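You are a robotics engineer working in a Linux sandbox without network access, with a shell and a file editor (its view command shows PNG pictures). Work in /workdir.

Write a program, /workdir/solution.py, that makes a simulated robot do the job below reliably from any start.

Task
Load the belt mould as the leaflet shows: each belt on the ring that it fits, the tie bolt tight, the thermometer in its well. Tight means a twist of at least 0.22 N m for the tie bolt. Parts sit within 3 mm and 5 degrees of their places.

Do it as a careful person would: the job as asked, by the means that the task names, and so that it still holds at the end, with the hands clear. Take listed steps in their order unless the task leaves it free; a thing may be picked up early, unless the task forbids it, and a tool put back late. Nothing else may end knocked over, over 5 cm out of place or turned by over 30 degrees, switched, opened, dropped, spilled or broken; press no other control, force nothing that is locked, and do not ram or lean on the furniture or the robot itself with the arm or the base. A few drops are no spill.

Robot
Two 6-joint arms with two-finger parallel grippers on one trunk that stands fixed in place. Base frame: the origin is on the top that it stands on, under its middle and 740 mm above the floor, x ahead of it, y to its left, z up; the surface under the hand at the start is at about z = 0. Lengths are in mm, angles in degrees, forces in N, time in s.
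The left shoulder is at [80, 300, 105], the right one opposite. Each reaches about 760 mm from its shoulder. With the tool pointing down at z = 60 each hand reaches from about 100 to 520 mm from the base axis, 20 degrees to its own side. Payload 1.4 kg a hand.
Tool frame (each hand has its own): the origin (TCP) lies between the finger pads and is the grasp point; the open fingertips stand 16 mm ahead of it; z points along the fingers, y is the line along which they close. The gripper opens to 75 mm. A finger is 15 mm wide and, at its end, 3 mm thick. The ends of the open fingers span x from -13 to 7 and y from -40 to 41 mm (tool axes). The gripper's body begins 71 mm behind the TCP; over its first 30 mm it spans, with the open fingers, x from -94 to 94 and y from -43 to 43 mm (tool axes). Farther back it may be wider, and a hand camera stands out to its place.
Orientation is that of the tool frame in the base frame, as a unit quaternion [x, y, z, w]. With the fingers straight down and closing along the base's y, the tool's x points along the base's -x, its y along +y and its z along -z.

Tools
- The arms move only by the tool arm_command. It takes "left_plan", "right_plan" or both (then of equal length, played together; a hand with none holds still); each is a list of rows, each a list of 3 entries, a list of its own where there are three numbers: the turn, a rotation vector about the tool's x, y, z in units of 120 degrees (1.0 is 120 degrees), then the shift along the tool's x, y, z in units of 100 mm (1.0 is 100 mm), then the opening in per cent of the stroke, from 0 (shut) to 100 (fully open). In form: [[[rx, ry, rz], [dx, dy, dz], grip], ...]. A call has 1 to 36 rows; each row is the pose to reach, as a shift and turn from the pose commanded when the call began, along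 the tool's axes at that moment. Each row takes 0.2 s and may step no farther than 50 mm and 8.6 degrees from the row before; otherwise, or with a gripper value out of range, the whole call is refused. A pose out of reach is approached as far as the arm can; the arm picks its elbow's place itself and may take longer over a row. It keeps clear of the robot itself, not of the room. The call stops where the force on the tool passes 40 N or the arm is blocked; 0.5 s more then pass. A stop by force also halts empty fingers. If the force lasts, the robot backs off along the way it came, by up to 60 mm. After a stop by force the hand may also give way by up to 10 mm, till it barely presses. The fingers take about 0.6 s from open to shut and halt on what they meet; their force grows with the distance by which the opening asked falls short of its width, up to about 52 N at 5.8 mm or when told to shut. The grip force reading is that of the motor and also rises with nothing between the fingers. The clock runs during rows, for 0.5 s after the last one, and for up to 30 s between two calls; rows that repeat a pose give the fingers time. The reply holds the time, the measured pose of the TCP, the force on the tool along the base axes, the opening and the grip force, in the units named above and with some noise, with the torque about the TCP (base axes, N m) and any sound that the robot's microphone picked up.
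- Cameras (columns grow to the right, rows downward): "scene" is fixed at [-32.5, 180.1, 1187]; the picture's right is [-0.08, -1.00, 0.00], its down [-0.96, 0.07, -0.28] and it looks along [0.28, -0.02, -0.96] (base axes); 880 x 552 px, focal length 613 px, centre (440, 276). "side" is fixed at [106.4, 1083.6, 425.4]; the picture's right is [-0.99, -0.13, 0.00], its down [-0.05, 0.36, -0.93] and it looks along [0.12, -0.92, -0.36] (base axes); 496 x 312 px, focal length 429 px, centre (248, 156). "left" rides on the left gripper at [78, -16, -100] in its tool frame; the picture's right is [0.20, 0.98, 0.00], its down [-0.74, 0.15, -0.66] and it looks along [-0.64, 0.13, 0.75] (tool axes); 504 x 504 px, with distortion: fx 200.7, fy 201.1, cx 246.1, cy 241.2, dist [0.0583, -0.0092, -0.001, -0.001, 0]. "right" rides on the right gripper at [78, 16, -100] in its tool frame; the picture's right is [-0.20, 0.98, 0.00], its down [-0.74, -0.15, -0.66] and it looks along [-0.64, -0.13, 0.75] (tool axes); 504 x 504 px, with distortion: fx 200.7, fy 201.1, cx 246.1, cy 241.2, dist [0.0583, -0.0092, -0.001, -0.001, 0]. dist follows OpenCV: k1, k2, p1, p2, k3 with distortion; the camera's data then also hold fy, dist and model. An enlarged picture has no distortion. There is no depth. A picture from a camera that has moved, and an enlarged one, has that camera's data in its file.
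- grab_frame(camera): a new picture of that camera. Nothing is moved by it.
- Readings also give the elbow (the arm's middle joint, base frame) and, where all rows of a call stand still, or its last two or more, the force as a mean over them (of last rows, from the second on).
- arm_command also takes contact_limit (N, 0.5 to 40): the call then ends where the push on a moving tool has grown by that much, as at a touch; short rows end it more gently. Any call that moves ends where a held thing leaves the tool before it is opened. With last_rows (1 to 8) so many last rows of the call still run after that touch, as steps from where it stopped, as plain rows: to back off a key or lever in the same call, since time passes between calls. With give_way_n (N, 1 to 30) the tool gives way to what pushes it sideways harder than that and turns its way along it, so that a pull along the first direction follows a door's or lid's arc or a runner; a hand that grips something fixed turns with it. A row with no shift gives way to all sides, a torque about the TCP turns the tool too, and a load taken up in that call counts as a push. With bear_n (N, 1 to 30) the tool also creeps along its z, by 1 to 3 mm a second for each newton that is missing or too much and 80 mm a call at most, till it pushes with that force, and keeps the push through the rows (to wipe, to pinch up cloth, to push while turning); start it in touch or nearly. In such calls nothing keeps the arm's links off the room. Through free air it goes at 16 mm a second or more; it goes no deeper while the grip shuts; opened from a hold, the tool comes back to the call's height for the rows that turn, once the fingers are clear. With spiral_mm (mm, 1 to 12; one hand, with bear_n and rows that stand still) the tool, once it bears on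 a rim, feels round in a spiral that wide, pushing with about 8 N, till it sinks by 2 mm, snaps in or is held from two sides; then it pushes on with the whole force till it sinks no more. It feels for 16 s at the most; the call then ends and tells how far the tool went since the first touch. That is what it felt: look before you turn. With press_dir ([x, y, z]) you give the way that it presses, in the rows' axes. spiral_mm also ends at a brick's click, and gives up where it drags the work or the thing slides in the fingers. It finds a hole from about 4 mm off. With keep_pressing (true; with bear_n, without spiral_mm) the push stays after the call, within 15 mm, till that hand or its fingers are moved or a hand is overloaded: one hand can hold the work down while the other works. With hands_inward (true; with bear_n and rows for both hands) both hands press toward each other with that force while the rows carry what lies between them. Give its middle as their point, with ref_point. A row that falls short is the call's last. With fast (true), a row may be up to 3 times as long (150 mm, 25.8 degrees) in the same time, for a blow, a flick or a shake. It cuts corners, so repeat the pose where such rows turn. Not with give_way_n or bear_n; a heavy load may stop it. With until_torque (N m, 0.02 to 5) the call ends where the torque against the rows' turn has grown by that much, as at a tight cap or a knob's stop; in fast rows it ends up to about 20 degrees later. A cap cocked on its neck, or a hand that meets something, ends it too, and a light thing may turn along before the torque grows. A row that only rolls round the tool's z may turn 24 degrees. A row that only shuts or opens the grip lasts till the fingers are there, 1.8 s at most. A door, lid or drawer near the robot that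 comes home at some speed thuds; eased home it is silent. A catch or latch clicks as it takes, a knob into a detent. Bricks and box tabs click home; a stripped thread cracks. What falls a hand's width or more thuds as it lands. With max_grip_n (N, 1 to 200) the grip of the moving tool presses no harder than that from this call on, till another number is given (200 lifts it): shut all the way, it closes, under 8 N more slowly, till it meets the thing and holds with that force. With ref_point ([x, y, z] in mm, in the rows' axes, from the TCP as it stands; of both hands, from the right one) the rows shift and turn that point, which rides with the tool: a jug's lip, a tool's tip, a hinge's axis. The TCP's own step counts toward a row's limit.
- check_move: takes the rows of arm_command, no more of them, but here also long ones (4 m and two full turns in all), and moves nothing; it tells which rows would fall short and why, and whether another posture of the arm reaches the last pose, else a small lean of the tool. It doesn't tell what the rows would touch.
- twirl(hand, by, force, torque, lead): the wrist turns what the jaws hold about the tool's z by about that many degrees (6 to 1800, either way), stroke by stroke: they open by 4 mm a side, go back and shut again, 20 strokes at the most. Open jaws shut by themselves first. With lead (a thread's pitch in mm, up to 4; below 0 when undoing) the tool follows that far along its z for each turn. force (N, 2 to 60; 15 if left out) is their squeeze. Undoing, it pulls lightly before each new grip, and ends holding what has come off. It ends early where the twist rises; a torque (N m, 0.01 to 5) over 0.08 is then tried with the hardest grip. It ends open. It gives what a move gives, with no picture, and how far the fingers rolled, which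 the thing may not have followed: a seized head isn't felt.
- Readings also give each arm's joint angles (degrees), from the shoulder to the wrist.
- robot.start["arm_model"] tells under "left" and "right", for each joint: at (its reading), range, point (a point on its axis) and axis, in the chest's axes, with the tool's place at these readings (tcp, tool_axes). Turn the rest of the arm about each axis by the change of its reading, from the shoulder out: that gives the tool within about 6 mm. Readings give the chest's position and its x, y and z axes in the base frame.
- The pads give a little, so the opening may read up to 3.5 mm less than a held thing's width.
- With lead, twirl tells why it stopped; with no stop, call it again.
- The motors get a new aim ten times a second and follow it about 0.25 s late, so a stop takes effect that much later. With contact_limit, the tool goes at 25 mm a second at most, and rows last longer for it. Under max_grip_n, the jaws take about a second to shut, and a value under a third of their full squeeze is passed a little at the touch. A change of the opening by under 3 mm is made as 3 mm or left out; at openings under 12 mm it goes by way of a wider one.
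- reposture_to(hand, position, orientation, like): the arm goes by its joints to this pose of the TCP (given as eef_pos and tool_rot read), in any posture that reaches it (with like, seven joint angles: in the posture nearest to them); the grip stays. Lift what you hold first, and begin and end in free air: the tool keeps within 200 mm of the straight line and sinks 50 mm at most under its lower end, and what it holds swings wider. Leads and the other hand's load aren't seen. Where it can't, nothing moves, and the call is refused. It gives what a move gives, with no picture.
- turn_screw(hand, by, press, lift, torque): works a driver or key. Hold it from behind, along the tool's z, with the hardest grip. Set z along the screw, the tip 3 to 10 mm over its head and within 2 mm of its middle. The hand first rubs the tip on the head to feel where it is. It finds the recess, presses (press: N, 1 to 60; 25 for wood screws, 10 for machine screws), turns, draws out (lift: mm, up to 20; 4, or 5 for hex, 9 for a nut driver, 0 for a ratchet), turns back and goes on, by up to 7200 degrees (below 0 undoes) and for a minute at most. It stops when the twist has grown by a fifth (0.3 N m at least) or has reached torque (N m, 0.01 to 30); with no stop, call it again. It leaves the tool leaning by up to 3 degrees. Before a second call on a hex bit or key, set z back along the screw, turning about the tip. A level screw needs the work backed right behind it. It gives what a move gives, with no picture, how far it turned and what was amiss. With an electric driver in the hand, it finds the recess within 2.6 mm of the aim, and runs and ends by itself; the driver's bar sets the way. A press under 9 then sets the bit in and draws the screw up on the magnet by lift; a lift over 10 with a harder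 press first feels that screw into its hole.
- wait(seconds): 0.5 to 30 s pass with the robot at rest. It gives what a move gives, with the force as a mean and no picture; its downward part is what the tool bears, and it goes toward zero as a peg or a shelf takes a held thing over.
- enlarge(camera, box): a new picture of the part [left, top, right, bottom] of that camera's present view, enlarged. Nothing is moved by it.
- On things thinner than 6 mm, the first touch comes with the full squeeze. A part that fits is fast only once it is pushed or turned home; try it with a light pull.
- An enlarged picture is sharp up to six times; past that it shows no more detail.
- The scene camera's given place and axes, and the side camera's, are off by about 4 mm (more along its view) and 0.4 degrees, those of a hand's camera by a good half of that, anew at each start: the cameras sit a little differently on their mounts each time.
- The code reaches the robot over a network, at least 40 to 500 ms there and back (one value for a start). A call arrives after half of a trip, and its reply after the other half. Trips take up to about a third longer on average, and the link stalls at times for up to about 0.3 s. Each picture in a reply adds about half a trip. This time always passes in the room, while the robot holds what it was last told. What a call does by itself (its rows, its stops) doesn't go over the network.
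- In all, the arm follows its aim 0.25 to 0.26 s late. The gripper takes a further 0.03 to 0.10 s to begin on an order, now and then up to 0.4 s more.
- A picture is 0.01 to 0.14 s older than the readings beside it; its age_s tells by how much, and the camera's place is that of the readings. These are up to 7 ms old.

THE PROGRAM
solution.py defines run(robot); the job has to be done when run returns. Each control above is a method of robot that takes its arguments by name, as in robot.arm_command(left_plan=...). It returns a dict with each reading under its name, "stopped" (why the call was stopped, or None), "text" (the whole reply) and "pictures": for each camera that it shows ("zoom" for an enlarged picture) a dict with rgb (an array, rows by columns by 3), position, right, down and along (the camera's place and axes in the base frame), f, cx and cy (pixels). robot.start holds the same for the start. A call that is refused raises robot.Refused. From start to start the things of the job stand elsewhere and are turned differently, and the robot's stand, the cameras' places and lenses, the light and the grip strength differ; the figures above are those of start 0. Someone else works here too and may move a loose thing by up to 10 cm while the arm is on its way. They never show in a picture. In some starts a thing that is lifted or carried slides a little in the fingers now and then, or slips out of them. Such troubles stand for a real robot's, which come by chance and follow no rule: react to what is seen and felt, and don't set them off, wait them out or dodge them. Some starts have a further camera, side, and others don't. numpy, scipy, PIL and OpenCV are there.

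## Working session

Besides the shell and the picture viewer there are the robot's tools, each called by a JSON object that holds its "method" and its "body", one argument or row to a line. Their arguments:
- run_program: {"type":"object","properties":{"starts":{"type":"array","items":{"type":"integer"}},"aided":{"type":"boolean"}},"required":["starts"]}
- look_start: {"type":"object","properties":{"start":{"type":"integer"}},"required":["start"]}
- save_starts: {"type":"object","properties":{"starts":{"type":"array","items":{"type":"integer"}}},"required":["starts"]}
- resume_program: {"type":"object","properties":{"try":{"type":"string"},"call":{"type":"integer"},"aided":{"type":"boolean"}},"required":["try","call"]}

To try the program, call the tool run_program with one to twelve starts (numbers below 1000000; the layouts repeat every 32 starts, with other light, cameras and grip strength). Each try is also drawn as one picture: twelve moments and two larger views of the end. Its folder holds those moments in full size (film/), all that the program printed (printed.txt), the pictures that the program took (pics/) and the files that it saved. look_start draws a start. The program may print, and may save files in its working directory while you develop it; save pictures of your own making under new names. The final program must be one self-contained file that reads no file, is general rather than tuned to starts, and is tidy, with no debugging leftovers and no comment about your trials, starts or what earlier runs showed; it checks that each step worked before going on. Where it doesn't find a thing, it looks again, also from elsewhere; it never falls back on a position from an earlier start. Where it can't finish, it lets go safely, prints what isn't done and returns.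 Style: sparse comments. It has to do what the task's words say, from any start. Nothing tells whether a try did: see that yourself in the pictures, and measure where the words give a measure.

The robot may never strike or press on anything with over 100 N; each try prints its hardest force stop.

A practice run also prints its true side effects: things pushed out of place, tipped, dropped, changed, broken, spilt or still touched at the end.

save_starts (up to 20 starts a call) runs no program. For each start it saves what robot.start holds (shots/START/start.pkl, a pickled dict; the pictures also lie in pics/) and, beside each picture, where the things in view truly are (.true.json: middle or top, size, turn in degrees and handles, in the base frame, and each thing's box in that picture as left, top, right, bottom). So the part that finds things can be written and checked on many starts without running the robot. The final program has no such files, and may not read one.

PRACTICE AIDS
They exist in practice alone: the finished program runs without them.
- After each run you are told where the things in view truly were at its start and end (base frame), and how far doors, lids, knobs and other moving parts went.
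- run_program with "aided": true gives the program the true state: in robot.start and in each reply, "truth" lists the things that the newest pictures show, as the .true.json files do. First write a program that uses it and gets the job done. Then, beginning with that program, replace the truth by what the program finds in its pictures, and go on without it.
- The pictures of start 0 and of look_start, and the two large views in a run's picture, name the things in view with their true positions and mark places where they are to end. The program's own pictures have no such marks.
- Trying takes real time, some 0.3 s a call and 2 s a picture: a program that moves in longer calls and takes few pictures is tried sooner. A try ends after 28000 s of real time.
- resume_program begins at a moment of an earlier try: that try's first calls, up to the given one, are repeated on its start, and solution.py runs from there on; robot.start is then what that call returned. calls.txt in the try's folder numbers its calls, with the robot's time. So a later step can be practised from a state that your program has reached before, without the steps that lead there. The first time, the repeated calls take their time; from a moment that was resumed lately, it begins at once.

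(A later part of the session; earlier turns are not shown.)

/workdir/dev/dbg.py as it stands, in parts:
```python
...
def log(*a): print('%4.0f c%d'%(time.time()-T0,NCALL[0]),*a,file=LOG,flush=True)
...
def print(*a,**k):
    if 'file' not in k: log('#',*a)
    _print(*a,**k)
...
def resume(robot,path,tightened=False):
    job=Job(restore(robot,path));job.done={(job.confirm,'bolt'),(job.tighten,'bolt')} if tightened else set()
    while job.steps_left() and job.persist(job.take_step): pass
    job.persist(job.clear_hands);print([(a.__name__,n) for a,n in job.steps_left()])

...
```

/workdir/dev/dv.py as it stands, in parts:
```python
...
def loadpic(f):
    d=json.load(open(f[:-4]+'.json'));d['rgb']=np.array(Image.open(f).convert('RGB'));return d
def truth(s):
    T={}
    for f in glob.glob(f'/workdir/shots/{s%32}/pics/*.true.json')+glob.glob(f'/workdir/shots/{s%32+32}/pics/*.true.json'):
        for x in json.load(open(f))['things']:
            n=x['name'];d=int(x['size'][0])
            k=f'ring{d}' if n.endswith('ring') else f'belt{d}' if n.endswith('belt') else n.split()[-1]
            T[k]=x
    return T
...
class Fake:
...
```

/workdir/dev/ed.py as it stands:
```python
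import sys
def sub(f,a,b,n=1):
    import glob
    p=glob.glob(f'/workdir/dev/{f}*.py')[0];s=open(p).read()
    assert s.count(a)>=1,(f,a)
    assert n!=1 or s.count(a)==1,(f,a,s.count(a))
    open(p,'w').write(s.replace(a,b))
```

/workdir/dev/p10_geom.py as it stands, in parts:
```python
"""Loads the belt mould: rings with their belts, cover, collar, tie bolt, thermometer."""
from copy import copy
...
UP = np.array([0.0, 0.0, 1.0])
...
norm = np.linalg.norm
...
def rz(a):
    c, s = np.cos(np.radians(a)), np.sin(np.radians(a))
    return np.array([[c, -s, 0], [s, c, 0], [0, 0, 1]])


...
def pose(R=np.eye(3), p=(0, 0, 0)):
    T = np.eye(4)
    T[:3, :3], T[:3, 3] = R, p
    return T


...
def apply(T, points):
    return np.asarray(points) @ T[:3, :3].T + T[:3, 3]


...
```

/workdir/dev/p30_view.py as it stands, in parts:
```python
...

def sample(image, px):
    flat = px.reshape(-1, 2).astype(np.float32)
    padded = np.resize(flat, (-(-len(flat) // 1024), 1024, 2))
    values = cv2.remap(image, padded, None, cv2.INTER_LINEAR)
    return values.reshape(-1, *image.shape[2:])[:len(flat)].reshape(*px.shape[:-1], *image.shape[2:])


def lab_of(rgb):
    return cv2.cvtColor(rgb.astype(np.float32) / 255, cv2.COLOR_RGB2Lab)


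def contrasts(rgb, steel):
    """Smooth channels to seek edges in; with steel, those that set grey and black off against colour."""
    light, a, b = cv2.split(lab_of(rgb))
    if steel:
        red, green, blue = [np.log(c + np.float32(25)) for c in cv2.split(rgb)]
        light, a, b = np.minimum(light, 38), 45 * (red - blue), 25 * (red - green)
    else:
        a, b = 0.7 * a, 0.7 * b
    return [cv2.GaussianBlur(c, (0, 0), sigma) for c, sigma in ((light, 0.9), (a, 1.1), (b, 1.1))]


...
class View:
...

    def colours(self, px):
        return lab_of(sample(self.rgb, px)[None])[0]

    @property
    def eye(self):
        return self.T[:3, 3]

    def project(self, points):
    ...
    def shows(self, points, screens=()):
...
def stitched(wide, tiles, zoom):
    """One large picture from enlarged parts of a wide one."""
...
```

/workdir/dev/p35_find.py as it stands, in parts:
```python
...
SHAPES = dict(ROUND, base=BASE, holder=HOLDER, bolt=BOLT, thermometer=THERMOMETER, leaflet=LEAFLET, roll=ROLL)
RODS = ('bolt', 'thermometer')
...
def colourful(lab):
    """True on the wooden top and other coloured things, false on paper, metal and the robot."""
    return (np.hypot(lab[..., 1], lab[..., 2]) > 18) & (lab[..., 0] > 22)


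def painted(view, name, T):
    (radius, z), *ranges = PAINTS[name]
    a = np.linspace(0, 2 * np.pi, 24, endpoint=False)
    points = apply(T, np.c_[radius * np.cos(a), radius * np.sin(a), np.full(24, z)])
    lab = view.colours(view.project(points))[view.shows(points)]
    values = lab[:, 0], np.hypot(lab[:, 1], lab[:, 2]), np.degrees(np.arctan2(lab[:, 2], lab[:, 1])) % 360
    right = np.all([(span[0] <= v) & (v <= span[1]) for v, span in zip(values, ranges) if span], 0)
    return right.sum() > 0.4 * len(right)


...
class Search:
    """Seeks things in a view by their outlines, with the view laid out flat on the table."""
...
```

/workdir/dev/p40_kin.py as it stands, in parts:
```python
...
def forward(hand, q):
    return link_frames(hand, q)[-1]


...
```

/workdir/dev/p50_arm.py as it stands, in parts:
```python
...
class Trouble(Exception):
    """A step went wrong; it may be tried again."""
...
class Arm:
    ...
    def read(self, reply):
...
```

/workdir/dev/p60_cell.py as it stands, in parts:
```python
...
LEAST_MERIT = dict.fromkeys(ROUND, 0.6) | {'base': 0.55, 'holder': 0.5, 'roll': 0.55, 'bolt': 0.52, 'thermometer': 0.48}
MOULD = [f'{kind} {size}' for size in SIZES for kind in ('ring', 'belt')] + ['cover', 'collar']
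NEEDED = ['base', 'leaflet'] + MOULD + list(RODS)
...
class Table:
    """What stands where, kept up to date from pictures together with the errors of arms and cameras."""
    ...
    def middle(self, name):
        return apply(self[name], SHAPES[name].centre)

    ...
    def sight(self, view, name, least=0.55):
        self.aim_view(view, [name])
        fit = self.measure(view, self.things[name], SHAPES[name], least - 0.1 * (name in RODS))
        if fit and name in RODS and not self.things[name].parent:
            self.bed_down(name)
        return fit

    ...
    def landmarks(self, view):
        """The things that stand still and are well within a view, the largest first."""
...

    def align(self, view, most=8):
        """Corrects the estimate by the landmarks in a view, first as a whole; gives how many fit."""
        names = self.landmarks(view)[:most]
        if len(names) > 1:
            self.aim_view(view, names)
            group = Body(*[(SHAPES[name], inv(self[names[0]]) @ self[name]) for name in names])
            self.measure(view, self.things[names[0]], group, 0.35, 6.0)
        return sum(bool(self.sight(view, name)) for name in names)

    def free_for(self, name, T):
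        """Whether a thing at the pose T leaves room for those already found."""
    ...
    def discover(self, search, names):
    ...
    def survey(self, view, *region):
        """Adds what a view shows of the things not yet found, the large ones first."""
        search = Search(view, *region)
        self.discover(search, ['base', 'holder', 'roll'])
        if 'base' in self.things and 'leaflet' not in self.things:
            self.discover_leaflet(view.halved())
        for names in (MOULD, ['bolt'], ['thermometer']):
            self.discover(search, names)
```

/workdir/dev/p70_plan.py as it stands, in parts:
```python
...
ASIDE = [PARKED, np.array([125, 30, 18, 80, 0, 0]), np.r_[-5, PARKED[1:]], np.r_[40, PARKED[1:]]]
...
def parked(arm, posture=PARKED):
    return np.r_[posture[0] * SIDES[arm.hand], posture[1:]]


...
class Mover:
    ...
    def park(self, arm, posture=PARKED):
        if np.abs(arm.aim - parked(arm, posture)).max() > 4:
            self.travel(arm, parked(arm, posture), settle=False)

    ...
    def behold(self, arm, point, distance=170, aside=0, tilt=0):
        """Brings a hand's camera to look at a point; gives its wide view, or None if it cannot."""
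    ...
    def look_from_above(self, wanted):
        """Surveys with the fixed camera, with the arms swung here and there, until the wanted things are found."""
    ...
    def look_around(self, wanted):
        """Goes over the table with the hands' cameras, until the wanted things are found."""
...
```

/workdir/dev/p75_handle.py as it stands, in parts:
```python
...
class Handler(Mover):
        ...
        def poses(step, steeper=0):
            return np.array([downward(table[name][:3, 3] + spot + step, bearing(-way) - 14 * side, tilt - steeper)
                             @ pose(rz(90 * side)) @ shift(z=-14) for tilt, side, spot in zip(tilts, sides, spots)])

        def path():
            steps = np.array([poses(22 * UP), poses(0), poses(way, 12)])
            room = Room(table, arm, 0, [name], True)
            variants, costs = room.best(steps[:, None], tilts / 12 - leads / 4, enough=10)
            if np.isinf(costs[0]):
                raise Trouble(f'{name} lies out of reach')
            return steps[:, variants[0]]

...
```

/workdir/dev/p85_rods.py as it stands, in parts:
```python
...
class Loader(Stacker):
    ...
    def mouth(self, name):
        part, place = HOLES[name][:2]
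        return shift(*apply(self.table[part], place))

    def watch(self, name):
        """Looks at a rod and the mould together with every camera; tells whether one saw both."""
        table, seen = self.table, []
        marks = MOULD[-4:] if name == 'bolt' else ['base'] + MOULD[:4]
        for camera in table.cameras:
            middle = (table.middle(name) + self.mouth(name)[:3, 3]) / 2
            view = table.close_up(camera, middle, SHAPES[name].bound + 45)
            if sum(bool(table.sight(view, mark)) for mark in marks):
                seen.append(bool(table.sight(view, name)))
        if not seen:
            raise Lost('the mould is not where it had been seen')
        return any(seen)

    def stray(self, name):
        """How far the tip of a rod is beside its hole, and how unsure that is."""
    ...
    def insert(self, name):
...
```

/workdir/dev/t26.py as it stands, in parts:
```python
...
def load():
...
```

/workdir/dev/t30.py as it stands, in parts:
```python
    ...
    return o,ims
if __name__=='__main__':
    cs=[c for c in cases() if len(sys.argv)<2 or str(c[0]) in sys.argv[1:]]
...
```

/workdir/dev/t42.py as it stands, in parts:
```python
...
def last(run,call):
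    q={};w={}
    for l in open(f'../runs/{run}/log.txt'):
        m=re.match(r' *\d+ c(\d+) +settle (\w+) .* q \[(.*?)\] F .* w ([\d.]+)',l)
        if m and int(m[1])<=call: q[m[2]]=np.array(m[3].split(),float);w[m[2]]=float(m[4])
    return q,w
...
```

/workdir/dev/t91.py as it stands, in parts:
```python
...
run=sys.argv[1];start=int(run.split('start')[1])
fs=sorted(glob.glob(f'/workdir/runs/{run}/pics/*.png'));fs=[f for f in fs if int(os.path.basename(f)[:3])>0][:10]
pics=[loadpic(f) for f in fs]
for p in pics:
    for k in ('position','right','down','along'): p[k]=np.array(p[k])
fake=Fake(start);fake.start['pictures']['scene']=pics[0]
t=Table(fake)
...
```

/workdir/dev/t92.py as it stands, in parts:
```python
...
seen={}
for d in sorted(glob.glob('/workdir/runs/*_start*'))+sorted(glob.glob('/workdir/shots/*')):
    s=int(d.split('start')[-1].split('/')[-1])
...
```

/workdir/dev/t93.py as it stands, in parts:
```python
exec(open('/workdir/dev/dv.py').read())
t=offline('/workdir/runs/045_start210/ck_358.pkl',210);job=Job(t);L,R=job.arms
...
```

```bash
cd /workdir && cat > dev/t94.py <<'E'
exec(open('/workdir/dev/dv.py').read())
import multiprocessing as mp
variant=sys.argv[1]
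runs={}
for d in sorted(glob.glob('/workdir/runs/*_start*')):
    s=int(d.split('start')[-1]);fs=sorted(glob.glob(d+'/pics/*.png'));names=[os.path.basename(f)[4:-4] for f in fs]
    k=next((i for i in range(len(fs)-9) if names[i]=='scene' and names[i+1:i+10]==['zoom']*9),None)
    if k is not None and k<6 and int(os.path.basename(d)[:3])>=29 and os.path.exists(d+'/s014.jpg'): runs[s]=fs[k:k+10]
KEY={'base':'base','holder':'holder','bolt':'bolt','thermometer':'thermometer','cover':'cover','collar':'collar'}
def one(s):
    pics=[loadpic(f) for f in runs[s]]
    for p in pics:
        for k in ('position','right','down','along'): p[k]=np.array(p[k])
        if len(sys.argv)>2: p['rgb']=cv2.transform(p['rgb'],np.diag(eval(sys.argv[2])))
    fake=Fake(s);fake.start['pictures']['scene']=pics[0];t=Table(fake)
    for a in t.arms.values(): a.q=parked(a);a.told=a.sent=forward(a.hand,a.q)
    view=t.view('scene',stitched(pics[0],pics[1:],2.4));best={};other={}
    tr=truth(s)
    def good(n,T):
        x=tr.get(n.replace(' ',''))
        if x is None: return None
        c=apply(T,SHAPES[n].centre) if n not in RODS else apply(T,SHAPES[n].top/2*UP)
        return norm(c[:2]-x['centre'][:2])<30
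    _c=Search.candidates
    def cand(self,name,allowed):
        r=list(_c(self,name,allowed))
        for m,T in r:
            g=good(name,T)
            if g is not None: (best if g else other)[name]=max((best if g else other).get(name,0),m)
        return r
    Search.candidates=cand
    t.survey(view);Search.candidates=_c
    return s,[n for n in NEEDED+['holder'] if n not in t.things],[n for n in t.things if good(n,t[n]) is not None and not good(n,t[n])],best,other
if __name__=='__main__':
    cv2.setNumThreads(1)
    with mp.Pool(2) as p: R=p.map(one,sorted(runs),1)
    pickle.dump(R,open(f'/tmp/ev_{variant}.pkl','wb'))
    print(len(R),'missing',sum(len(r[1]) for r in R),'false',sum(len(r[2]) for r in R))
    print('; '.join(f'{s}: '+','.join(m)+(' FALSE '+','.join(f) if f else '') for s,m,f,_,_ in R if m or f))
E
export OMP_NUM_THREADS=1 OPENBLAS_NUM_THREADS=1; time python dev/t94.py old
```

```text
79 missing 55 false 0
34: ring 42; 37: thermometer; 44: bolt; 47: belt 36; 48: belt 54; 50: base,leaflet,ring 60,ring 54,belt 42,ring 36; 53: ring 54,cover; 54: ring 60,ring 42,collar; 63: ring 36; 72: ring 48; 79: belt 36; 80: belt 54,thermometer; 82: base,leaflet,ring 60,ring 42,ring 36; 114: ring 42; 128: ring 36; 131: ring 60; 135: belt 48; 138: belt 54; 140: bolt; 159: ring 36; 164: belt 60,belt 54,belt 48,ring 36,cover,collar; 171: ring 42; 175: belt 36; 182: ring 60,ring 54,collar; 210: base,leaflet,ring 60,ring 36; 215: base,leaflet,belt 54,belt 48,holder; 221: ring 60,belt 54
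real	8m39.574s
user	16m50.284s
sys	0m7.572s
```

```bash
cd /workdir && cat > /tmp/e.py <<'E'
import sys;sys.path.insert(0,'/workdir/dev')
from ed import sub
sub('p30','''def contrasts(rgb, steel):''','''def shades(lab):
    """Lightness, chroma and hue."""
    light, a, b = np.moveaxis(lab, -1, 0)
    return light, np.hypot(a, b), np.degrees(np.arctan2(b, a)) % 360


def contrasts(rgb, steel):''')
sub('p30','''    def colours(self, px):
        return lab_of(sample(self.rgb, px)[None])[0]
''','''    def balance(self):
        """Evens out brightness and colour cast, by the wood of the table."""
        few = self.rgb[::6, ::6]
        light, chroma, hue = shades(lab_of(few))
        wood = (chroma > 0.2 * (light + 16)) & (50 < hue) & (hue < 100)
        if wood.mean() > 0.08:
            self.rgb, self.traced = cv2.transform(self.rgb, np.diag(WOOD / np.median(few[wood], 0))), {}

    def colours(self, px):
        return lab_of(sample(self.rgb, px)[None])[0]
''')
sub('p30','''def sample(image, px):''','''WOOD = np.array([180, 145, 105])


def sample(image, px):''')
sub('p35','''    return (np.hypot(lab[..., 1], lab[..., 2]) > 18) & (lab[..., 0] > 22)
''','''    light, chroma, _ = shades(lab)
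    return (chroma > 0.23 * (light + 16)) & (light > 22)
''')
sub('p35','''    lab = view.colours(view.project(points))[view.shows(points)]
    values = lab[:, 0], np.hypot(lab[:, 1], lab[:, 2]), np.degrees(np.arctan2(lab[:, 2], lab[:, 1])) % 360
''','''    values = shades(view.colours(view.project(points))[view.shows(points)])
''')
sub('p60','''        search = Search(view, *region)
''','''        view.balance()
        search = Search(view, *region)
''')
sub('p60','''    def align(self, view, most=8):
        """Corrects the estimate by the landmarks in a view, first as a whole; gives how many fit."""
        names = self.landmarks(view)[:most]
''','''    def align(self, view, names=None):
        """Corrects the estimate by landmarks in a view, first as a whole; gives how many fit."""
        names = names or self.landmarks(view)[:8]
''')
sub('p85','''            if sum(bool(table.sight(view, mark)) for mark in marks):
                seen''','''            if table.align(view, marks):
                seen''')
E
python /tmp/e.py; export OMP_NUM_THREADS=1 OPENBLAS_NUM_THREADS=1; time python dev/t94.py new
```

```text
79 missing 48 false 0
34: ring 42; 37: thermometer; 44: bolt; 47: belt 36; 48: belt 54; 50: base,leaflet,ring 60,ring 54,belt 42,ring 36; 52: belt 54; 53: ring 54,cover; 54: ring 60,ring 42,collar; 62: belt 36; 63: ring 36; 72: ring 48; 79: belt 36; 82: base,leaflet,ring 60,ring 42,ring 36; 114: ring 42; 128: ring 36; 131: ring 60; 135: belt 48; 138: belt 54; 140: bolt; 159: ring 36; 164: belt 60,belt 48,ring 42,ring 36,cover; 171: ring 42; 175: belt 36; 182: ring 60,ring 54,cover,collar; 210: base,leaflet,ring 60,ring 36
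real	8m20.911s
user	16m21.926s
sys	0m7.279s
```

```bash
cd /workdir && cat > dev/t95.py <<'E'
import pickle,sys,numpy as np
for v in sys.argv[1:]:
    R=pickle.load(open(f'/tmp/ev_{v}.pkl','rb'));print(v)
    for n in ['base','holder']+[f'{k} {s}' for k in ('ring','belt') for s in (60,54,48,42,36)]+['cover','collar','bolt','thermometer']:
        g=np.array([r[3][n] for r in R if n in r[3]]);b=np.array([r[4].get(n,0) for r in R])
        print('  %-12s'%n,len(g),'true',np.percentile(g,[0,5,20,50]).round(2),'false',np.percentile(b,[90,100]).round(2))
E
python dev/t95.py old > /tmp/a; python dev/t95.py new > /tmp/b; paste /tmp/a <(cut -c15- /tmp/b); python - <<'E'
import pickle
R=pickle.load(open('/tmp/ev_new.pkl','rb'))
print([(r[0],n,round(float(r[3][n]),2)) for r in R for n in r[1] if n in r[3]])
E
```

```text
old	
  base         65 true [0.55 0.76 0.84 0.89] false [0. 0.]	 65 true [0.75 0.82 0.85 0.9 ] false [0. 0.]
  holder       68 true [0.45 0.59 0.66 0.7 ] false [0. 0.]	 68 true [0.57 0.62 0.65 0.7 ] false [0. 0.]
  ring 60      73 true [0.47 0.71 0.85 0.89] false [0.61 0.68]	 73 true [0.62 0.74 0.86 0.89] false [0.61 0.72]
  ring 54      76 true [0.76 0.79 0.85 0.9 ] false [0.58 0.65]	 76 true [0.75 0.8  0.86 0.89] false [0.58 0.63]
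  ring 48      78 true [0.74 0.79 0.84 0.88] false [0.6  0.65]	 78 true [0.72 0.77 0.84 0.88] false [0.58 0.64]
  ring 42      74 true [0.61 0.72 0.82 0.88] false [0.62 0.67]	 74 true [0.6  0.72 0.82 0.88] false [0.6  0.68]
  ring 36      74 true [0.34 0.71 0.81 0.88] false [0.48 0.65]	 74 true [0.35 0.72 0.81 0.87] false [0.47 0.56]
  belt 60      79 true [0.52 0.75 0.92 0.97] false [0.37 0.47]	 79 true [0.55 0.88 0.96 0.98] false [0.38 0.44]
  belt 54      79 true [0.33 0.57 0.76 0.86] false [0.42 0.47]	 79 true [0.34 0.73 0.83 0.9 ] false [0.41 0.46]
  belt 48      77 true [0.51 0.72 0.82 0.9 ] false [0.63 0.77]	 77 true [0.78 0.85 0.91 0.95] false [0.64 0.76]
  belt 42      78 true [0.67 0.8  0.95 0.98] false [0.4  0.46]	 78 true [0.7  0.95 0.98 0.99] false [0.42 0.45]
  belt 36      78 true [0.46 0.79 0.9  0.95] false [0.41 0.51]	 76 true [0.49 0.91 0.95 0.97] false [0.42 0.46]
  cover        78 true [0.49 0.74 0.79 0.81] false [0.56 0.66]	 78 true [0.52 0.76 0.8  0.82] false [0.56 0.65]
  collar       77 true [0.55 0.65 0.76 0.87] false [0.39 0.44]	 77 true [0.62 0.67 0.76 0.88] false [0.39 0.44]
  bolt         77 true [0.62 0.66 0.72 0.77] false [0.46 0.6 ]	 77 true [0.61 0.68 0.74 0.78] false [0.48 0.64]
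  thermometer  78 true [0.46 0.58 0.66 0.72] false [0.39 0.64]	 78 true [0.58 0.62 0.68 0.71] false [0.42 0.7 ]
[(48, 'belt 54', 0.34), (52, 'belt 54', 0.55), (138, 'belt 54', 0.57), (159, 'ring 36', 0.35), (164, 'belt 60', 0.55), (164, 'ring 42', 0.6), (164, 'ring 36', 0.49), (164, 'cover', 0.52), (175, 'belt 36', 0.49), (182, 'cover', 0.6)]
```

```bash
cd /workdir && cat > /tmp/e.py <<'E'
import sys;sys.path.insert(0,'/workdir/dev')
from ed import sub
sub('p85','''        for step, aside in enumerate((-40, 40, 0, -40, 40, 0)):
            point = self.mouth(name)[:3, 3] + SHAPES[name].bound / 2 * UP
            if not step or self.stray(name)[1] > 0.6:
                self.behold(watcher, point, SHAPES[name].bound + 130, aside, 50)
''','''        for step, aside in enumerate((-40, 40, 0, -40, 40, 0)):
            point = self.mouth(name)[:3, 3] + SHAPES[name].bound / 2 * UP
            if not step or self.stray(name)[1] > 0.6:
                if not self.behold(watcher, point, SHAPES[name].bound + 130, aside, 50):
                    self.park(watcher, ASIDE[step % 2])
''')
sub('p85',"unsure < 0.5 + 0.15 * step:","unsure < 0.6 + 0.06 * step ** 2:")
sub('p60','''        self.mirages = []
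''','''        self.mirages, self.misses = [], dict.fromkeys(NEEDED, 0)
''')
sub('p60','''        px = view.project(np.array([self.middle(name) for name in names]))
''','''        px = view.project(np.reshape([self.middle(name) for name in names], (-1, 3)))
''')
sub('p60','''    def discover(self, search, names):
''','''    def discover(self, search, names):
        """Notes the things that fit well; the longer one has been missed, the less well it has to fit."""
''')
sub('p60','''            if name not in self.things and score > LEAST_MERIT[name] and self.free_for(name, T):
''','''            least = LEAST_MERIT[name] * np.interp(self.misses.get(name, 0), (6, 30), (1, 0.7))
            if name not in self.things and score > least and self.free_for(name, T):
''')
sub('p60','''        for names in (MOULD, ['bolt'], ['thermometer']):
            self.discover(search, names)
''','''        for names in (MOULD, ['bolt'], ['thermometer']):
            self.discover(search, names)
        self.misses = {name: 0 if name in self.things else count + 1 for name, count in self.misses.items()}
''')
sub('p70','''        spots = apply(self.table['base'], [(x, y, 0) for x in (0, -220, 220, -440, 440) for y in (-150, 120)])
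        for spot in spots:
''','''        middle = self.table['base'] if 'base' in self.table.things else pose(rz(90), (150, 0, 0))
        for spot in apply(middle, [(x, y, 0) for x in (0, -220, 220, -440, 440) for y in (-150, 120)]):
''')
sub('p90','''        if 'base' not in self.table.things:
            raise Trouble('the mould base is nowhere to be seen')
        for arm in self.arms:
            self.calibrate''','''        self.look_around(['base'])
        if 'base' not in self.table.things:
            raise Trouble('the mould base is nowhere to be seen')
        self.look_from_above(['leaflet'])
        for arm in self.arms:
            self.calibrate''')
E
python /tmp/e.py; cat > dev/e25.py <<'E'

def run(robot):
    resume(robot,'/workdir/runs/045_start210/ck_283.pkl')
E
./mk e25
```

```text
(no output)
```

{"method": "resume_program", "body": {
  "try": "045_start210",
  "call": 283
}}

```text
start 210: the program ran to its end; ended at 1358 s after 210 calls; force stops 0; side effects: none; picture: runs/046_start210/film.png
truly, at the start (base frame, mm): largest mould ring middle [303.0, 535.0, 13.0], turned -55.0 degrees; uncured belt middle [39.0, 105.0, 6.0], turned -105.0 degrees; large mould ring middle [336.0, 376.0, 13.0], turned -102.0 degrees; uncured belt middle [141.0, 43.0, 6.0], turned 155.0 degrees; medium mould ring middle [-50.0, 609.0, 13.0], turned -139.0 degrees; uncured belt middle [373.0, 183.0, 6.0], turned 36.0 degrees; small mould ring middle [216.0, 526.0, 13.0], turned -89.0 degrees; uncured belt middle [173.0, 201.0, 6.0], turned 158.0 degrees; smallest mould ring middle [369.0, 669.0, 13.0], turned 152.0 degrees; uncured belt middle [389.0, 98.0, 6.0], turned 170.0 degrees; mould cover middle [7.0, 434.0, 10.0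], turned -45.0 degrees; thrust collar middle [342.0, 303.0, 8.0], turned -98.0 degrees; dial thermometer middle [307.0, -4.0, 19.0], turned 179.0 degrees; tie bolt middle [304.0, 130.0, 12.0], turned -157.0 degrees; leaflet middle [527.0, 376.0, 133.0], turned -92.0 degrees; roll of belting middle [520.0, -230.0, 20.0], turned 90.0 degrees
truly, at the end (base frame, mm): largest mould ring middle [205.0, 350.0, 31.0], turned -65.0 degrees; uncured belt middle [205.0, 351.0, 32.0], turned 25.0 degrees; large mould ring middle [205.0, 351.0, 52.0], turned -83.0 degrees; uncured belt middle [205.0, 350.0, 53.0], turned -107.0 degrees; medium mould ring middle [205.0, 350.0, 73.0], turned 151.0 degrees; uncured belt middle [206.0, 351.0, 74.0], turned 84.0 degrees; small mould ring middle [206.0, 350.0, 94.0], turned -119.0 degrees; uncured belt middle [205.0, 350.0, 95.0], turned -175.0 degrees; smallest mould ring middle [206.0, 351.0, 115.0], turned 132.0 degrees; uncured belt middle [206.0, 351.0, 116.0], turned -128.0 degrees; mould cover middle [206.0, 350.0, 132.0], turned -165.0 degrees; thrust collar middle [206.0, 351.0, 145.0], turned -88.0 degrees; dial thermometer middle [205.0, 281.0, 52.0], turned -22.0 degrees; tie bolt middle [205.0, 350.0, 94.0], turned 167.0 degrees
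the grip on bolt failed
thermometer does not go into its hole
[]
```

```bash
cd /workdir && ./lg 046 'see .* (ring|belt|cover|collar|base|fingers|holder).* OK|checkpoint|settle|twist|grip \(' | cut -c1-120 | head -90
```

```text
c283 >> insert bolt
c283 plan bolt 0.1s direct [1.1 0.] stations 0
c283 pick bolt right axis [-1 0 -0.1] at [117.8 0 20.5]
c286 see right bolt no sup 0.23 sh 0.76 moved [-0.6 -0.4 -1.2] 0.1
c286 see right bolt OK sup 0.67 sh 0.87 moved [7.7 15.1 3.] 5.7
c288 see right bolt OK sup 0.82 sh 0.67 moved [2.5 1.3 -1.4] 1.3
c291 # the grip on bolt failed
c291 >> recover the grip on bolt failed 1
c292 >> insert bolt
c292 plan bolt 0.2s direct [1.1 0.] stations 0
c292 pick bolt right axis [-1 0 0.1] at [118.2 0 -0.4]
c295 see right bolt OK sup 0.62 sh 0.85 moved [2.2 2.4 1.6] 1.5
c297 see right bolt OK sup 0.73 sh 0.64 moved [1.6 1.1 -0.4] 0.9
c302 see right bolt OK sup 0.86 sh 0.42 moved [1.6 0.7 1.6] 1.4
c305 see right bolt OK sup 0.62 sh 0.44 moved [0.9 -0.5 -0.1] 1.1
c309 see side group OK sup 0.74 sh 0.91 moved [-2.4 -0.6 -5.8] 0.2
c309 see side bolt no sup 0.43 sh 0.78 moved [2.6 4.7 3.] 0.5
c309 bolt seen False [0.8 -4.7 20.7] lean 2.7 unsure 5.41
c310 see right bolt OK sup 0.66 sh 0.44 moved [0.1 -0 0.3] 0.4
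c315 see scene group OK sup 0.82 sh 0.97 moved [-0.3 0.4 -0.2] 0.2
c315 see scene bolt OK sup 0.59 sh 1.00 moved [0.6 7.9 -0.2] 0.2
c316 see side group OK sup 0.78 sh 1.00 moved [-0.1 0.1 -0.] 0.0
c316 see side bolt no sup 0.30 sh 1.00 moved [1.1 0.1 -0.8] 0.2
c316 bolt seen True [1.6 7.5 6.6] lean 0.1 unsure 1.39
c326 see side group OK sup 0.74 sh 0.99 moved [0.2 -0.2 -0.1] 0.0
c326 see side bolt no sup 0.43 sh 0.95 moved [0.3 0.1 -0.2] 0.4
c326 bolt seen False [-1 -0.6 3.7] lean 0.5 unsure 1.44
c327 see right bolt OK sup 0.66 sh 0.47 moved [0.2 0.1 0.3] 0.5
c332 see scene group OK sup 0.85 sh 0.97 moved [-0.1 0.1 0.] 0.0
c332 see scene bolt OK sup 0.63 sh 0.96 moved [1.2 1.1 1.7] 0.8
c333 see side group OK sup 0.79 sh 1.00 moved [0.1 -0.1 -0.] 0.0
c333 see side bolt OK sup 0.50 sh 0.76 moved [-1.8 0.4 1.8] 0.4
c333 bolt seen True [0.1 0.6 11.3] lean 0.8 unsure 0.27
c337 see scene group OK sup 0.89 sh 0.95 moved [-0 -0.1 -0.1] 0.3
c337 see scene bolt OK sup 0.61 sh 0.96 moved [-0.3 -0.3 0.3] 0.8
c338 see side group OK sup 0.75 sh 0.96 moved [-0.1 0 0.1] 0.0
c338 see side bolt OK sup 0.61 sh 0.99 moved [0.8 0.7 2.7] 0.7
c338 bolt seen True [0.7 -0.9 -10.2] lean 0.5 unsure 0.29
c342 >> confirm bolt
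c345 see right group OK sup 0.84 sh 0.71 moved [-0.2 0.4 0.3] 0.1
c347 see right group OK sup 0.85 sh 0.95 moved [0.5 0.3 -0.3] 0.1
c347 see right bolt OK sup 0.48 sh 0.54 moved [0.3 -0.1 0.7] 0.1
c349 see side group OK sup 0.77 sh 0.96 moved [0.3 0.2 0.1] 0.0
c349 see side bolt OK sup 0.50 sh 0.55 moved [-0.2 -0.1 0.2] 0.0
c349 bolt seen True [0.3 -0.3 -138.1] lean 0.0 unsure 0.29
c349 >> tighten bolt
c401 >> insert thermometer
c401 plan thermometer 0.9s direct [1.3 0.] stations 40
c401 pick thermometer left axis [-0.9 0 0.5] at [17.6 0 -3.]
c404 see left thermometer OK sup 0.77 sh 0.98 moved [-2.9 -1.1 1.1] 1.3
c406 see left thermometer OK sup 0.72 sh 0.74 moved [-0.9 -0.8 -0.2] 0.8
c410 see left thermometer OK sup 0.67 sh 0.30 moved [-0.5 -0.1 -0.6] 1.9
c413 see left thermometer OK sup 0.80 sh 0.30 moved [-0 0.3 0.3] 0.6
c413 pick thermometer right axis [-0.9 0 -0.5] at [52.2 0 39.]
c416 see right thermometer OK sup 0.55 sh 0.91 moved [-0.9 -0.1 -3.] 1.0
c418 see right thermometer OK sup 0.62 sh 0.87 moved [-0.8 -0.9 2.8] 0.9
c423 see right thermometer OK sup 0.68 sh 0.91 moved [0.5 0.4 0.4] 1.0
c427 see right thermometer OK sup 0.78 sh 0.89 moved [0.1 -0.7 -0.] 0.2
c429 see right group OK sup 0.90 sh 0.69 moved [-0.7 0.7 0.7] 0.2
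c429 see right thermometer OK sup 0.75 sh 0.89 moved [-0 -0.2 0.] 0.1
c431 see side group OK sup 0.78 sh 0.73 moved [0.5 0.4 -0.1] 0.2
c431 see side thermometer OK sup 0.74 sh 0.75 moved [0.1 0.1 -0.1] 0.0
c431 thermometer seen True [-0.1 -2.8 32.5] lean 0.8 unsure 0.35
c435 see right group OK sup 0.85 sh 0.76 moved [1 0.1 0.4] 0.1
c435 see right thermometer OK sup 0.80 sh 0.89 moved [0 -0 0.] 0.1
c436 see scene group OK sup 0.86 sh 0.64 moved [0.1 0.1 0.9] 0.3
c436 see scene ring 54 no sup 0.87 sh 0.20 moved [0.1 0.5 0.] 0.0
c436 see scene thermometer OK sup 0.69 sh 0.48 moved [-0.2 0.4 -0.1] 0.1
c437 see side group OK sup 0.80 sh 0.79 moved [0.1 0.1 -0.] 0.1
c437 see side thermometer OK sup 0.76 sh 0.71 moved [0.3 0.1 0.2] 0.1
c437 thermometer seen True [-1.6 0 7.6] lean 0.4 unsure 0.21
c442 see right group OK sup 0.86 sh 0.75 moved [-0.6 -0.1 0.] 0.1
c442 see right thermometer OK sup 0.79 sh 0.89 moved [-0 -0.1 0.] 0.1
c443 see scene group OK sup 0.85 sh 0.66 moved [-0.1 0 1.] 0.2
c443 see scene thermometer OK sup 0.74 sh 0.48 moved [-0 0.1 -0.] 0.0
c444 see side group OK sup 0.79 sh 0.80 moved [0 0.1 0.] 0.1
c444 see side thermometer OK sup 0.66 sh 0.64 moved [0.2 0.1 0.3] 0.0
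c444 thermometer seen True [1.6 -0.3 8.3] lean 0.1 unsure 0.19
c447 see right group OK sup 0.86 sh 0.77 moved [0.2 0 -0.2] 0.1
c447 see right thermometer OK sup 0.73 sh 0.89 moved [-0.1 -0.1 0.] 0.1
c448 see scene group OK sup 0.87 sh 0.67 moved [-0.1 -0 0.7] 0.2
c448 see scene thermometer OK sup 0.69 sh 0.49 moved [-0.1 -0.1 -0.] 0.0
c449 see side group OK sup 0.81 sh 0.79 moved [0.1 0.1 0.] 0.1
c449 see side thermometer OK sup 0.74 sh 0.69 moved [-0.1 0 -0.4] 0.1
c449 thermometer seen True [-0 -0.2 8.7] lean 0.0 unsure 0.17
c452 see right group OK sup 0.85 sh 0.77 moved [-0.8 -0.2 -0.9] 0.2
c452 see right thermometer OK sup 0.78 sh 0.91 moved [-0.4 -1.4 -0.1] 0.2
c453 see scene group OK sup 0.86 sh 0.65 moved [-0.1 0 0.6] 0.2
c453 see scene thermometer OK sup 0.70 sh 0.51 moved [0.3 1.3 0.1] 0.2
c454 see side group OK sup 0.79 sh 0.80 moved [0 0.1 0.1] 0.1
```

```bash
cd /workdir && cat > dev/t96.py <<'E'
exec(open('/workdir/dev/dv.py').read())
import re,collections
rows=[];msgs=collections.Counter()
for d in sorted(glob.glob('/workdir/runs/*_start*')):
    if int(os.path.basename(d)[:3])<32 or not os.path.exists(d+'/log.txt'): continue
    cur=None
    for l in open(d+'/log.txt'):
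        m=re.search(r'pick (bolt|thermometer) (left|right) axis \[(.*?)\] at \[(.*?)\]',l)
        if m: cur=[os.path.basename(d),m[1],m[2],m[3],m[4],None];continue
        if cur and 'settle '+cur[2] in l: cur[5]=np.array(re.search(r'q \[(.*?)\]',l)[1].split(),float)
        if cur and re.search(r'grip \(0,\)',l):
            w=float(l.split('}')[1].split()[0]);T=forward(cur[2],cur[5]);rows.append((cur[0],cur[1],round(abs(T[2,1]),2),round(T[2,3]),w,' '.join(cur[4].split())));cur=None
        elif cur and ' # ' in l:
            T=forward(cur[2],cur[5]) if cur[5] is not None else np.eye(4);rows.append((cur[0],cur[1],round(abs(T[2,1]),2),round(T[2,3]),-1,l.split('# ')[1][:40]));cur=None
        if ' # ' in l and int(os.path.basename(d)[:3])>=41: msgs[re.sub(r'\d+','',l.split('# ')[1].strip())[:70]]+=1
for n in RODS:
    r=[x for x in rows if x[1]==n and x[3]<100];print(n,len(r),'askew hist',np.histogram([x[2] for x in r],[0,.1,.2,.3,.4,.5,.6,.7,1])[0])
    for x in sorted(r,key=lambda x:x[2]):
        if x[2]>.35 or x[4]<1.5: print('  ',*x)
print(msgs.most_common())
E
python dev/t96.py
```

```text
bolt 80 askew hist [63 10  4  0  0  0  0  3]
   046_start210 bolt 0.85 28 0.0 117.8 0. 20.5
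   045_start210 bolt 0.87 28 0.3 117.8 0. 20.5
   046_start210 bolt 0.87 27 6.3 118.2 0. -0.4
thermometer 73 askew hist [68  4  1  0  0  0  0  0]
   032_start80 thermometer 0.0 0 -1 right arm stopped: stopped in row 16 (ri
   032_start54 thermometer 0.01 81 -1 thermometer was not where it had been se
   042_start169 thermometer 0.02 65 -1 something keeps the hand from thermomete
[('The mould is loaded.', 32), ('right arm cannot reach', 11), ('the mould base is nowhere to be seen', 10), ('bolt does not come over its hole', 9), ('belt  was not where it had been seen', 8), ('ring  was not where it had been seen', 4), ("left arm: ['row  (row : the arm would meet the other arm; short by . m", 2), ('right arm: stopped in row  (right hand): the held thing left the tool;', 2), ('bolt has slipped out of the hand', 2), ('left arm cannot reach', 2), ('left arm: stopped in row  (left hand): the held thing left the tool; t', 2), ('thermometer does not go into its hole', 2), ('the grip on bolt failed', 2), ('Not done: tighten bolt, insert thermometer', 1), ('ring  has slipped out of the hand', 1), ('something keeps the hand from thermometer', 1), ('the mould is not where it had been seen', 1), ('left arm: ["row  (row : the arm can\'t take that pose from this posture', 1), ('belt ', 1), ('ring ', 1), ('Not done: insert bolt, confirm bolt, tighten bolt, insert thermometer,', 1), ('Not done: stack ring , stack belt , stack ring , stack belt , stack ri', 1), ('cover has slipped out of the hand', 1), ('right arm cannot bring belt  to its place', 1), ('belt  is not seen in the hand', 1), ('[]', 1)]
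```

```bash
cd /workdir && python - <<'E'
import sys;sys.path.insert(0,'/workdir/dev')
from ed import sub
sub('p75',"        askew = np.abs(poses[..., 2, 1]) * (0 if in_air else 3)\n","        askew = np.polyval([20, 0, 3, 0], np.abs(poses[..., 2, 1])) * (not in_air)\n")
E
./lg 046 'see |checkpoint|twist' 444 | cut -c1-130 | head -22; echo; c=$(grep 'belt 54 was not' runs/045_start217/log.txt | head -1| awk '{print substr($2,2)}'); ./lg 045_start217 'see .*OK|checkpoint|twist' $((c-6)) | cut -c1-150 | head -42
```

```text
c444 thermometer seen True [1.6 -0.3 8.3] lean 0.1 unsure 0.19
c445 settle right 1 err [0.2 -0.1 0.6] 0.1 q [74 32 82 7 4 -1.] F [-1.2, -0.6, -0.1] w 36.3 dr [0 0 -0 0.7 0 0.1]
c449 thermometer seen True [-0 -0.2 8.7] lean 0.0 unsure 0.17
c450 settle right 13 err [1.3 4.8 14.2] 2.4 q [74 32 86 1 4 -1.] F [-0.2, -2.2, 0.9] w 36.3 dr [0 0 -0 0.6 0 0.1]
c454 thermometer seen True [2.7 7.7 -0.4] lean 2.6 unsure 0.29
c454 # thermometer does not go into its hole
c454 >> recover thermometer does not go into its hole 1
c455 grip (0,) {} 36.3 33.2
c456 settle right 8 err [0.1 0.2 -1.6] 0.1 q [74 31 81 7 4 -1.] F [0.0, -0.2, 0.1] w 36.3 dr [0 0 -0 0.5 -0.1 0.1]
c456 >> insert thermometer
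c459 settle right 1 err [0.2 -0.9 -2.3] 0.4 q [74 31 78 13 4 -1.] F [-0.9, -1.3, 0.5] w 36.3 dr [0 0 0 0.5 -0 0.1]
c464 thermometer seen True [-0.8 -1.5 31.7] lean 0.6 unsure 0.28
c465 settle right 4 err [-0.7 -0.6 0.7] 0.1 q [74 31 83 7 4 -1.] F [-0.1, -0.1, 0.3] w 36.3 dr [0 0 0 0.5 -0 0.1]
c470 thermometer seen True [-1.1 -0.5 9.] lean 0.1 unsure 0.20
c471 settle right 1 err [-0.2 0.2 -1.9] 0.4 q [74 32 82 7 4 -1.] F [0.4, -0.3, -0.2] w 36.3 dr [0 0 0 0.6 -0.1 0.1]
c472 settle right 1 err [-0.1 0.2 -2.1] 0.1 q [74 32 82 7 4 -1.] F [-0.1, 0.3, 0.2] w 36.3 dr [0 0.1 0 0.5 -0.1 0.1]
c476 thermometer seen True [0.3 -0.3 6.4] lean 0.1 unsure 0.18
c477 settle right 13 err [-0.1 -0 6.2] 0.3 q [74 32 86 3 4 -1.] F [-1.0, -1.1, 1.0] w 36.3 dr [0 0.1 0 0.5 -0 0.1]
c481 thermometer seen True [0 0.5 -9.6] lean 0.4 unsure 0.29
c483 settle right 3 err [0.4 -0.4 2.2] 0.3 q [74 33 87 1 4 -1.] F [-0.8, -2.5, -0.9] w 36.3 dr [0 0.1 0 0.5 -0 0.1]
c484 grip (56,) {} 56.1 0.0
c485 settle right 6 err [0.1 0.4 0.3] 0.1 q [74 22 98 1 5 -1.] F [-0.4, -1.7, -1.3] w 56.1 dr [0 0.1 0 0.4 0 0.1]

c203 settle left 5 err [2.9 -0.7 3.2] 0.9 q [-12 -1 119 22 -4 3.] F [-0.1, -0.4, -0.1] w 58.0 dr [0 0 0.1 0.6 -0.1 0.]
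c204 ring 54 left seated True [-0 0 0.]
c204 >> stack belt 54
c204 plan belt 54 0.2s direct [0 0.5] stations 0
c204 pick belt 54 right axis [-0.7 0 -0.7] at [10.3 25.4 19.8]
c207 settle right 1 err [-0.8 -0.5 -1.3] 0.2 q [-2 -22 142 11 3 -4.] F [-1.5, 0.9, -1.1] w 16.1 dr [-0 0 0 0 -0 -0.]
c208 see right belt 54 no sup 0.05 sh 1.00 moved [4.6 -1 3.8] 0.5
c208 see right belt 54 no sup 0.12 sh 0.95 moved [19.5 29.3 3.7] 0.6
c209 survey right 0s [('belt 54', array([362., -368., 6.]))] missing []
c209 # belt 54 was not where it had been seen
c209 >> recover belt 54 was not where it had been seen 1
c209 >> stack belt 54
c209 plan belt 54 0.1s direct [0 0.5] stations 0
c209 pick belt 54 right axis [-0.7 0 -0.7] at [10.3 -25.4 19.8]
c211 settle right 1 err [-0.2 0.5 -1.4] 0.2 q [-7 -23 144 11 -0 -1.] F [2.0, -0.4, 0.3] w 16.1 dr [0 0 0 -0 0 0.]
c213 settle right 2 err [-0.9 -0.6 -0.5] 0.1 q [-8 -21 149 3 -0 -1.] F [0.9, -0.4, 0.3] w 16.1 dr [0 0 0 -0 -0 0.]
c215 settle right 4 err [-0.5 -0.3 -0.4] 0.2 q [-8 -18 152 -4 -0 -1.] F [-0.5, -1.1, 0.3] w 16.1 dr [0 0 0 -0 -0 0.]
c216 grip (0,) {'max_grip_n': 12} 2.9 13.6
c219 settle right 1 err [-0.4 -0.5 -1.6] 0.2 q [56 50 45 35 5 -5.] F [0.1, 0.7, -0.3] w 2.7 dr [0 0 0 0 -0.1 0.]
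c221 settle right 3 err [1.1 0.4 -5.1] 0.4 q [55 58 33 44 9 -3.] F [3.1, 4.9, 1.6] w 2.7 dr [0 0.1 0 -0.1 -0 0.]
c222 settle right 1 err [0.4 -0.9 2.6] 0.1 q [55 57 32 45 9 -3.] F [0.1, 0.1, 0.4] w 2.7 dr [-0 0.1 0 -0 -0 -0.]
c223 settle right 1 err [0.1 -0.3 0.2] 0.1 q [55 57 33 44 9 -3.] F [1.6, 1.5, 1.2] w 2.7 dr [0 0.1 0 0 -0 -0.]
c225 settle right 1 err [1.9 0.6 -5.5] 0.3 q [55 61 26 48 10 -2.] F [0.6, 2.1, -0.1] w 2.7 dr [0 0.2 0.1 -0.2 0 -0.1]
c226 settle right 1 err [-0.2 0.4 11.1] 1.1 q [55 60 25 49 10 -2.] F [-3.7, -7.3, -1.1] w 2.7 dr [0 0 0 -0.1 0 -0.]
c227 # right arm cannot reach
c227 >> recover right arm cannot reach 2
c228 grip (0,) {} 2.7 11.1
c228 >> stack belt 54
c228 # right arm cannot bring belt 54 to its place
c228 >> recover right arm cannot bring belt 54 to its place 3
c229 grip (0,) {} 2.7 11.3
c229 >> lay_aside belt 54
c229 >> set_down right [193.7 60.1 0.]
c231 settle right 1 err [-0.8 -0.5 -0.5] 0.3 q [72 2 125 9 6 4.] F [-0.5, -0.6, 0.5] w 2.7 dr [0 0 0 0.1 -0.1 0.]
c233 settle right 5 err [0.2 0.2 0.7] 0.1 q [73 5 128 3 4 4.] F [0.7, 0.4, -0.1] w 2.7 dr [0 0 0 0.1 -0.1 0.]
c234 grip (16,) {} 15.5 0.2
c235 settle right 5 err [-0.2 0.9 0.7] 0.0 q [72 0 121 14 5 3.] F [-0.1, 0.9, -0.9] w 15.5 dr [0 0 -0 0.2 -0.1 0.]
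c236 >> stack belt 54
c236 plan belt 54 0.4s direct [0 0.5] stations 0
c236 pick belt 54 left axis [-0.2 0 -1.] at [1.1 25.4 22.8]
c239 settle left 1 err [-1.2 0.9 -0.3] 0.4 q [-64 2 114 56 -0 3.] F [0.7, -0.2, 0.0] w 15.0 dr [-0 0 0 0.2 0.1 0.1]
c241 settle left 3 err [-0.2 -0.3 -0.6] 0.1 q [-64 3 119 49 -0 3.] F [-0.2, 1.5, 0.2] w 15.0 dr [-0 0 0 0.1 0.1 -0.]
```

```bash
cd /workdir && c=$(grep 'not seen in the hand' runs/045_start221/log.txt | head -1| awk '{print substr($2,2)}'); ./lg 045_start221 'see .* (ring|base).*OK|checkpoint|twist' $((c-12)) | cut -c1-130 | head -36; echo $c; ./vv 045_start221 330 4 $((c-9))-$((c+5))
```

```text
c302 settle right 1 err [-0.9 -0.8 -0.] 0.1 q [12 -5 120 49 0 2.] F [-0.2, -0.4, -0.3] w 15.9 dr [-0 -0 0 0.1 0 -0.]
c303 see right belt 36 OK sup 0.99 sh 1.00 moved [0.9 0.1 -1.1] 0.2
c304 settle right 3 err [0.7 0.3 0.3] 0.1 q [12 -2 125 42 0 2.] F [-0.6, 1.1, 0.0] w 15.9 dr [-0 0 -0 0.1 -0 0.]
c305 see right belt 36 OK sup 0.98 sh 0.99 moved [0.2 0.1 0.1] 0.2
c306 settle right 4 err [-0 -0.4 -0.4] 0.2 q [12 -1 128 36 0 2.] F [-2.0, -0.5, -0.9] w 15.9 dr [-0 0 -0 0.1 -0 0.]
c307 grip (0,) {'max_grip_n': 12} 4.6 7.5
c310 settle right 1 err [-0 -1 -0.6] 0.3 q [48 21 68 74 2 -1.] F [-0.4, -1.3, -0.9] w 4.6 dr [-0 0 0 0.1 0 -0.]
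c311 see right ring 42 no sup 0.90 sh 0.08 moved [3 1.5 1.8] 0.2
c311 see right belt 42 OK sup 0.90 sh 0.44 moved [0.8 0.2 -0.6] 0.1
c311 see right belt 36 no sup 0.97 sh 0.87 moved [1.6 0.7 2.4] 8.4
c311 see right belt 36 no sup 0.97 sh 0.87 moved [1.6 0.7 2.3] 8.4
c312 grip (0,) {} 4.6 7.7
c313 see right belt 36 no sup 0.97 sh 0.87 moved [1.5 0.6 2.4] 8.5
c313 see right belt 36 no sup 0.98 sh 0.87 moved [1.5 0.6 2.4] 8.5
c314 grip (0,) {} 4.6 7.3
c314 # belt 36 is not seen in the hand
c314 >> recover belt 36 is not seen in the hand 1
c315 grip (0,) {} 4.6 8.2
c315 >> stack belt 36
c317 settle right 1 err [-0.7 -0.8 -0.7] 0.1 q [48 21 69 74 2 -1.] F [0.4, 0.0, 0.4] w 4.6 dr [-0 -0 0.1 0.1 0 -0.1]
c318 see right belt 42 OK sup 0.93 sh 0.44 moved [0.2 0.4 -0.6] 0.0
c318 see right belt 36 no sup 0.98 sh 0.87 moved [1.6 0.6 2.2] 8.0
c318 see right belt 36 OK sup 0.98 sh 0.87 moved [1.6 0.6 2.2] 8.0
c319 settle right 3 err [0.8 0.1 0.5] 0.2 q [51 16 81 64 -5 0.] F [-0.4, -0.6, -0.8] w 4.6 dr [-0 -0 0 0.1 -0.1 -0.]
c320 see right belt 42 OK sup 0.94 sh 0.45 moved [0.3 0.4 -0.5] 0.0
c320 see right belt 36 OK sup 0.95 sh 0.87 moved [0.1 0.1 -0.2] 1.0
c321 settle right 1 err [0.5 -0.1 -1.8] 0.3 q [51 16 81 64 -6 1.] F [2.6, 2.3, 0.5] w 4.6 dr [-0 0 0 0.1 -0.1 -0.]
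c322 settle right 1 err [-0.7 -0.3 1.2] 0.2 q [52 16 81 64 -6 1.] F [-1.6, -1.0, -1.0] w 4.6 dr [-0 -0 0 0.1 -0 -0.]
c323 settle right 1 err [-0.4 0.8 -0.8] 0.1 q [52 16 81 64 -6 1.] F [0.7, 1.4, 0.1] w 4.6 dr [0 0 0 0.1 -0 0.]
c324 settle right 1 err [-0.4 -0.2 -1.1] 0.1 q [51 16 81 64 -6 1.] F [0.8, 0.8, 0.4] w 4.6 dr [0 -0 0.1 0 -0 0.]
c325 see right belt 42 OK sup 0.92 sh 0.41 moved [0.2 0.6 -0.6] 0.1
c325 see right belt 36 OK sup 0.96 sh 0.87 moved [0 0 -0.2] 0.4
c326 settle right 4 err [-0.4 -0.1 0.9] 0.3 q [51 16 83 62 -5 0.] F [-0.5, 0.2, 0.1] w 4.6 dr [0 -0 0.1 0 -0 0.]
c327 grip (8.6,) {} 9.2 0.1
c328 settle right 5 err [-0.8 -0.1 0.1] 0.3 q [51 17 75 69 -5 1.] F [-0.4, -0.1, -0.1] w 9.2 dr [0 0 0 0.2 -0 0.]
c329 see right belt 42 OK sup 0.89 sh 0.38 moved [0.2 0.7 -0.9] 0.0
314
```

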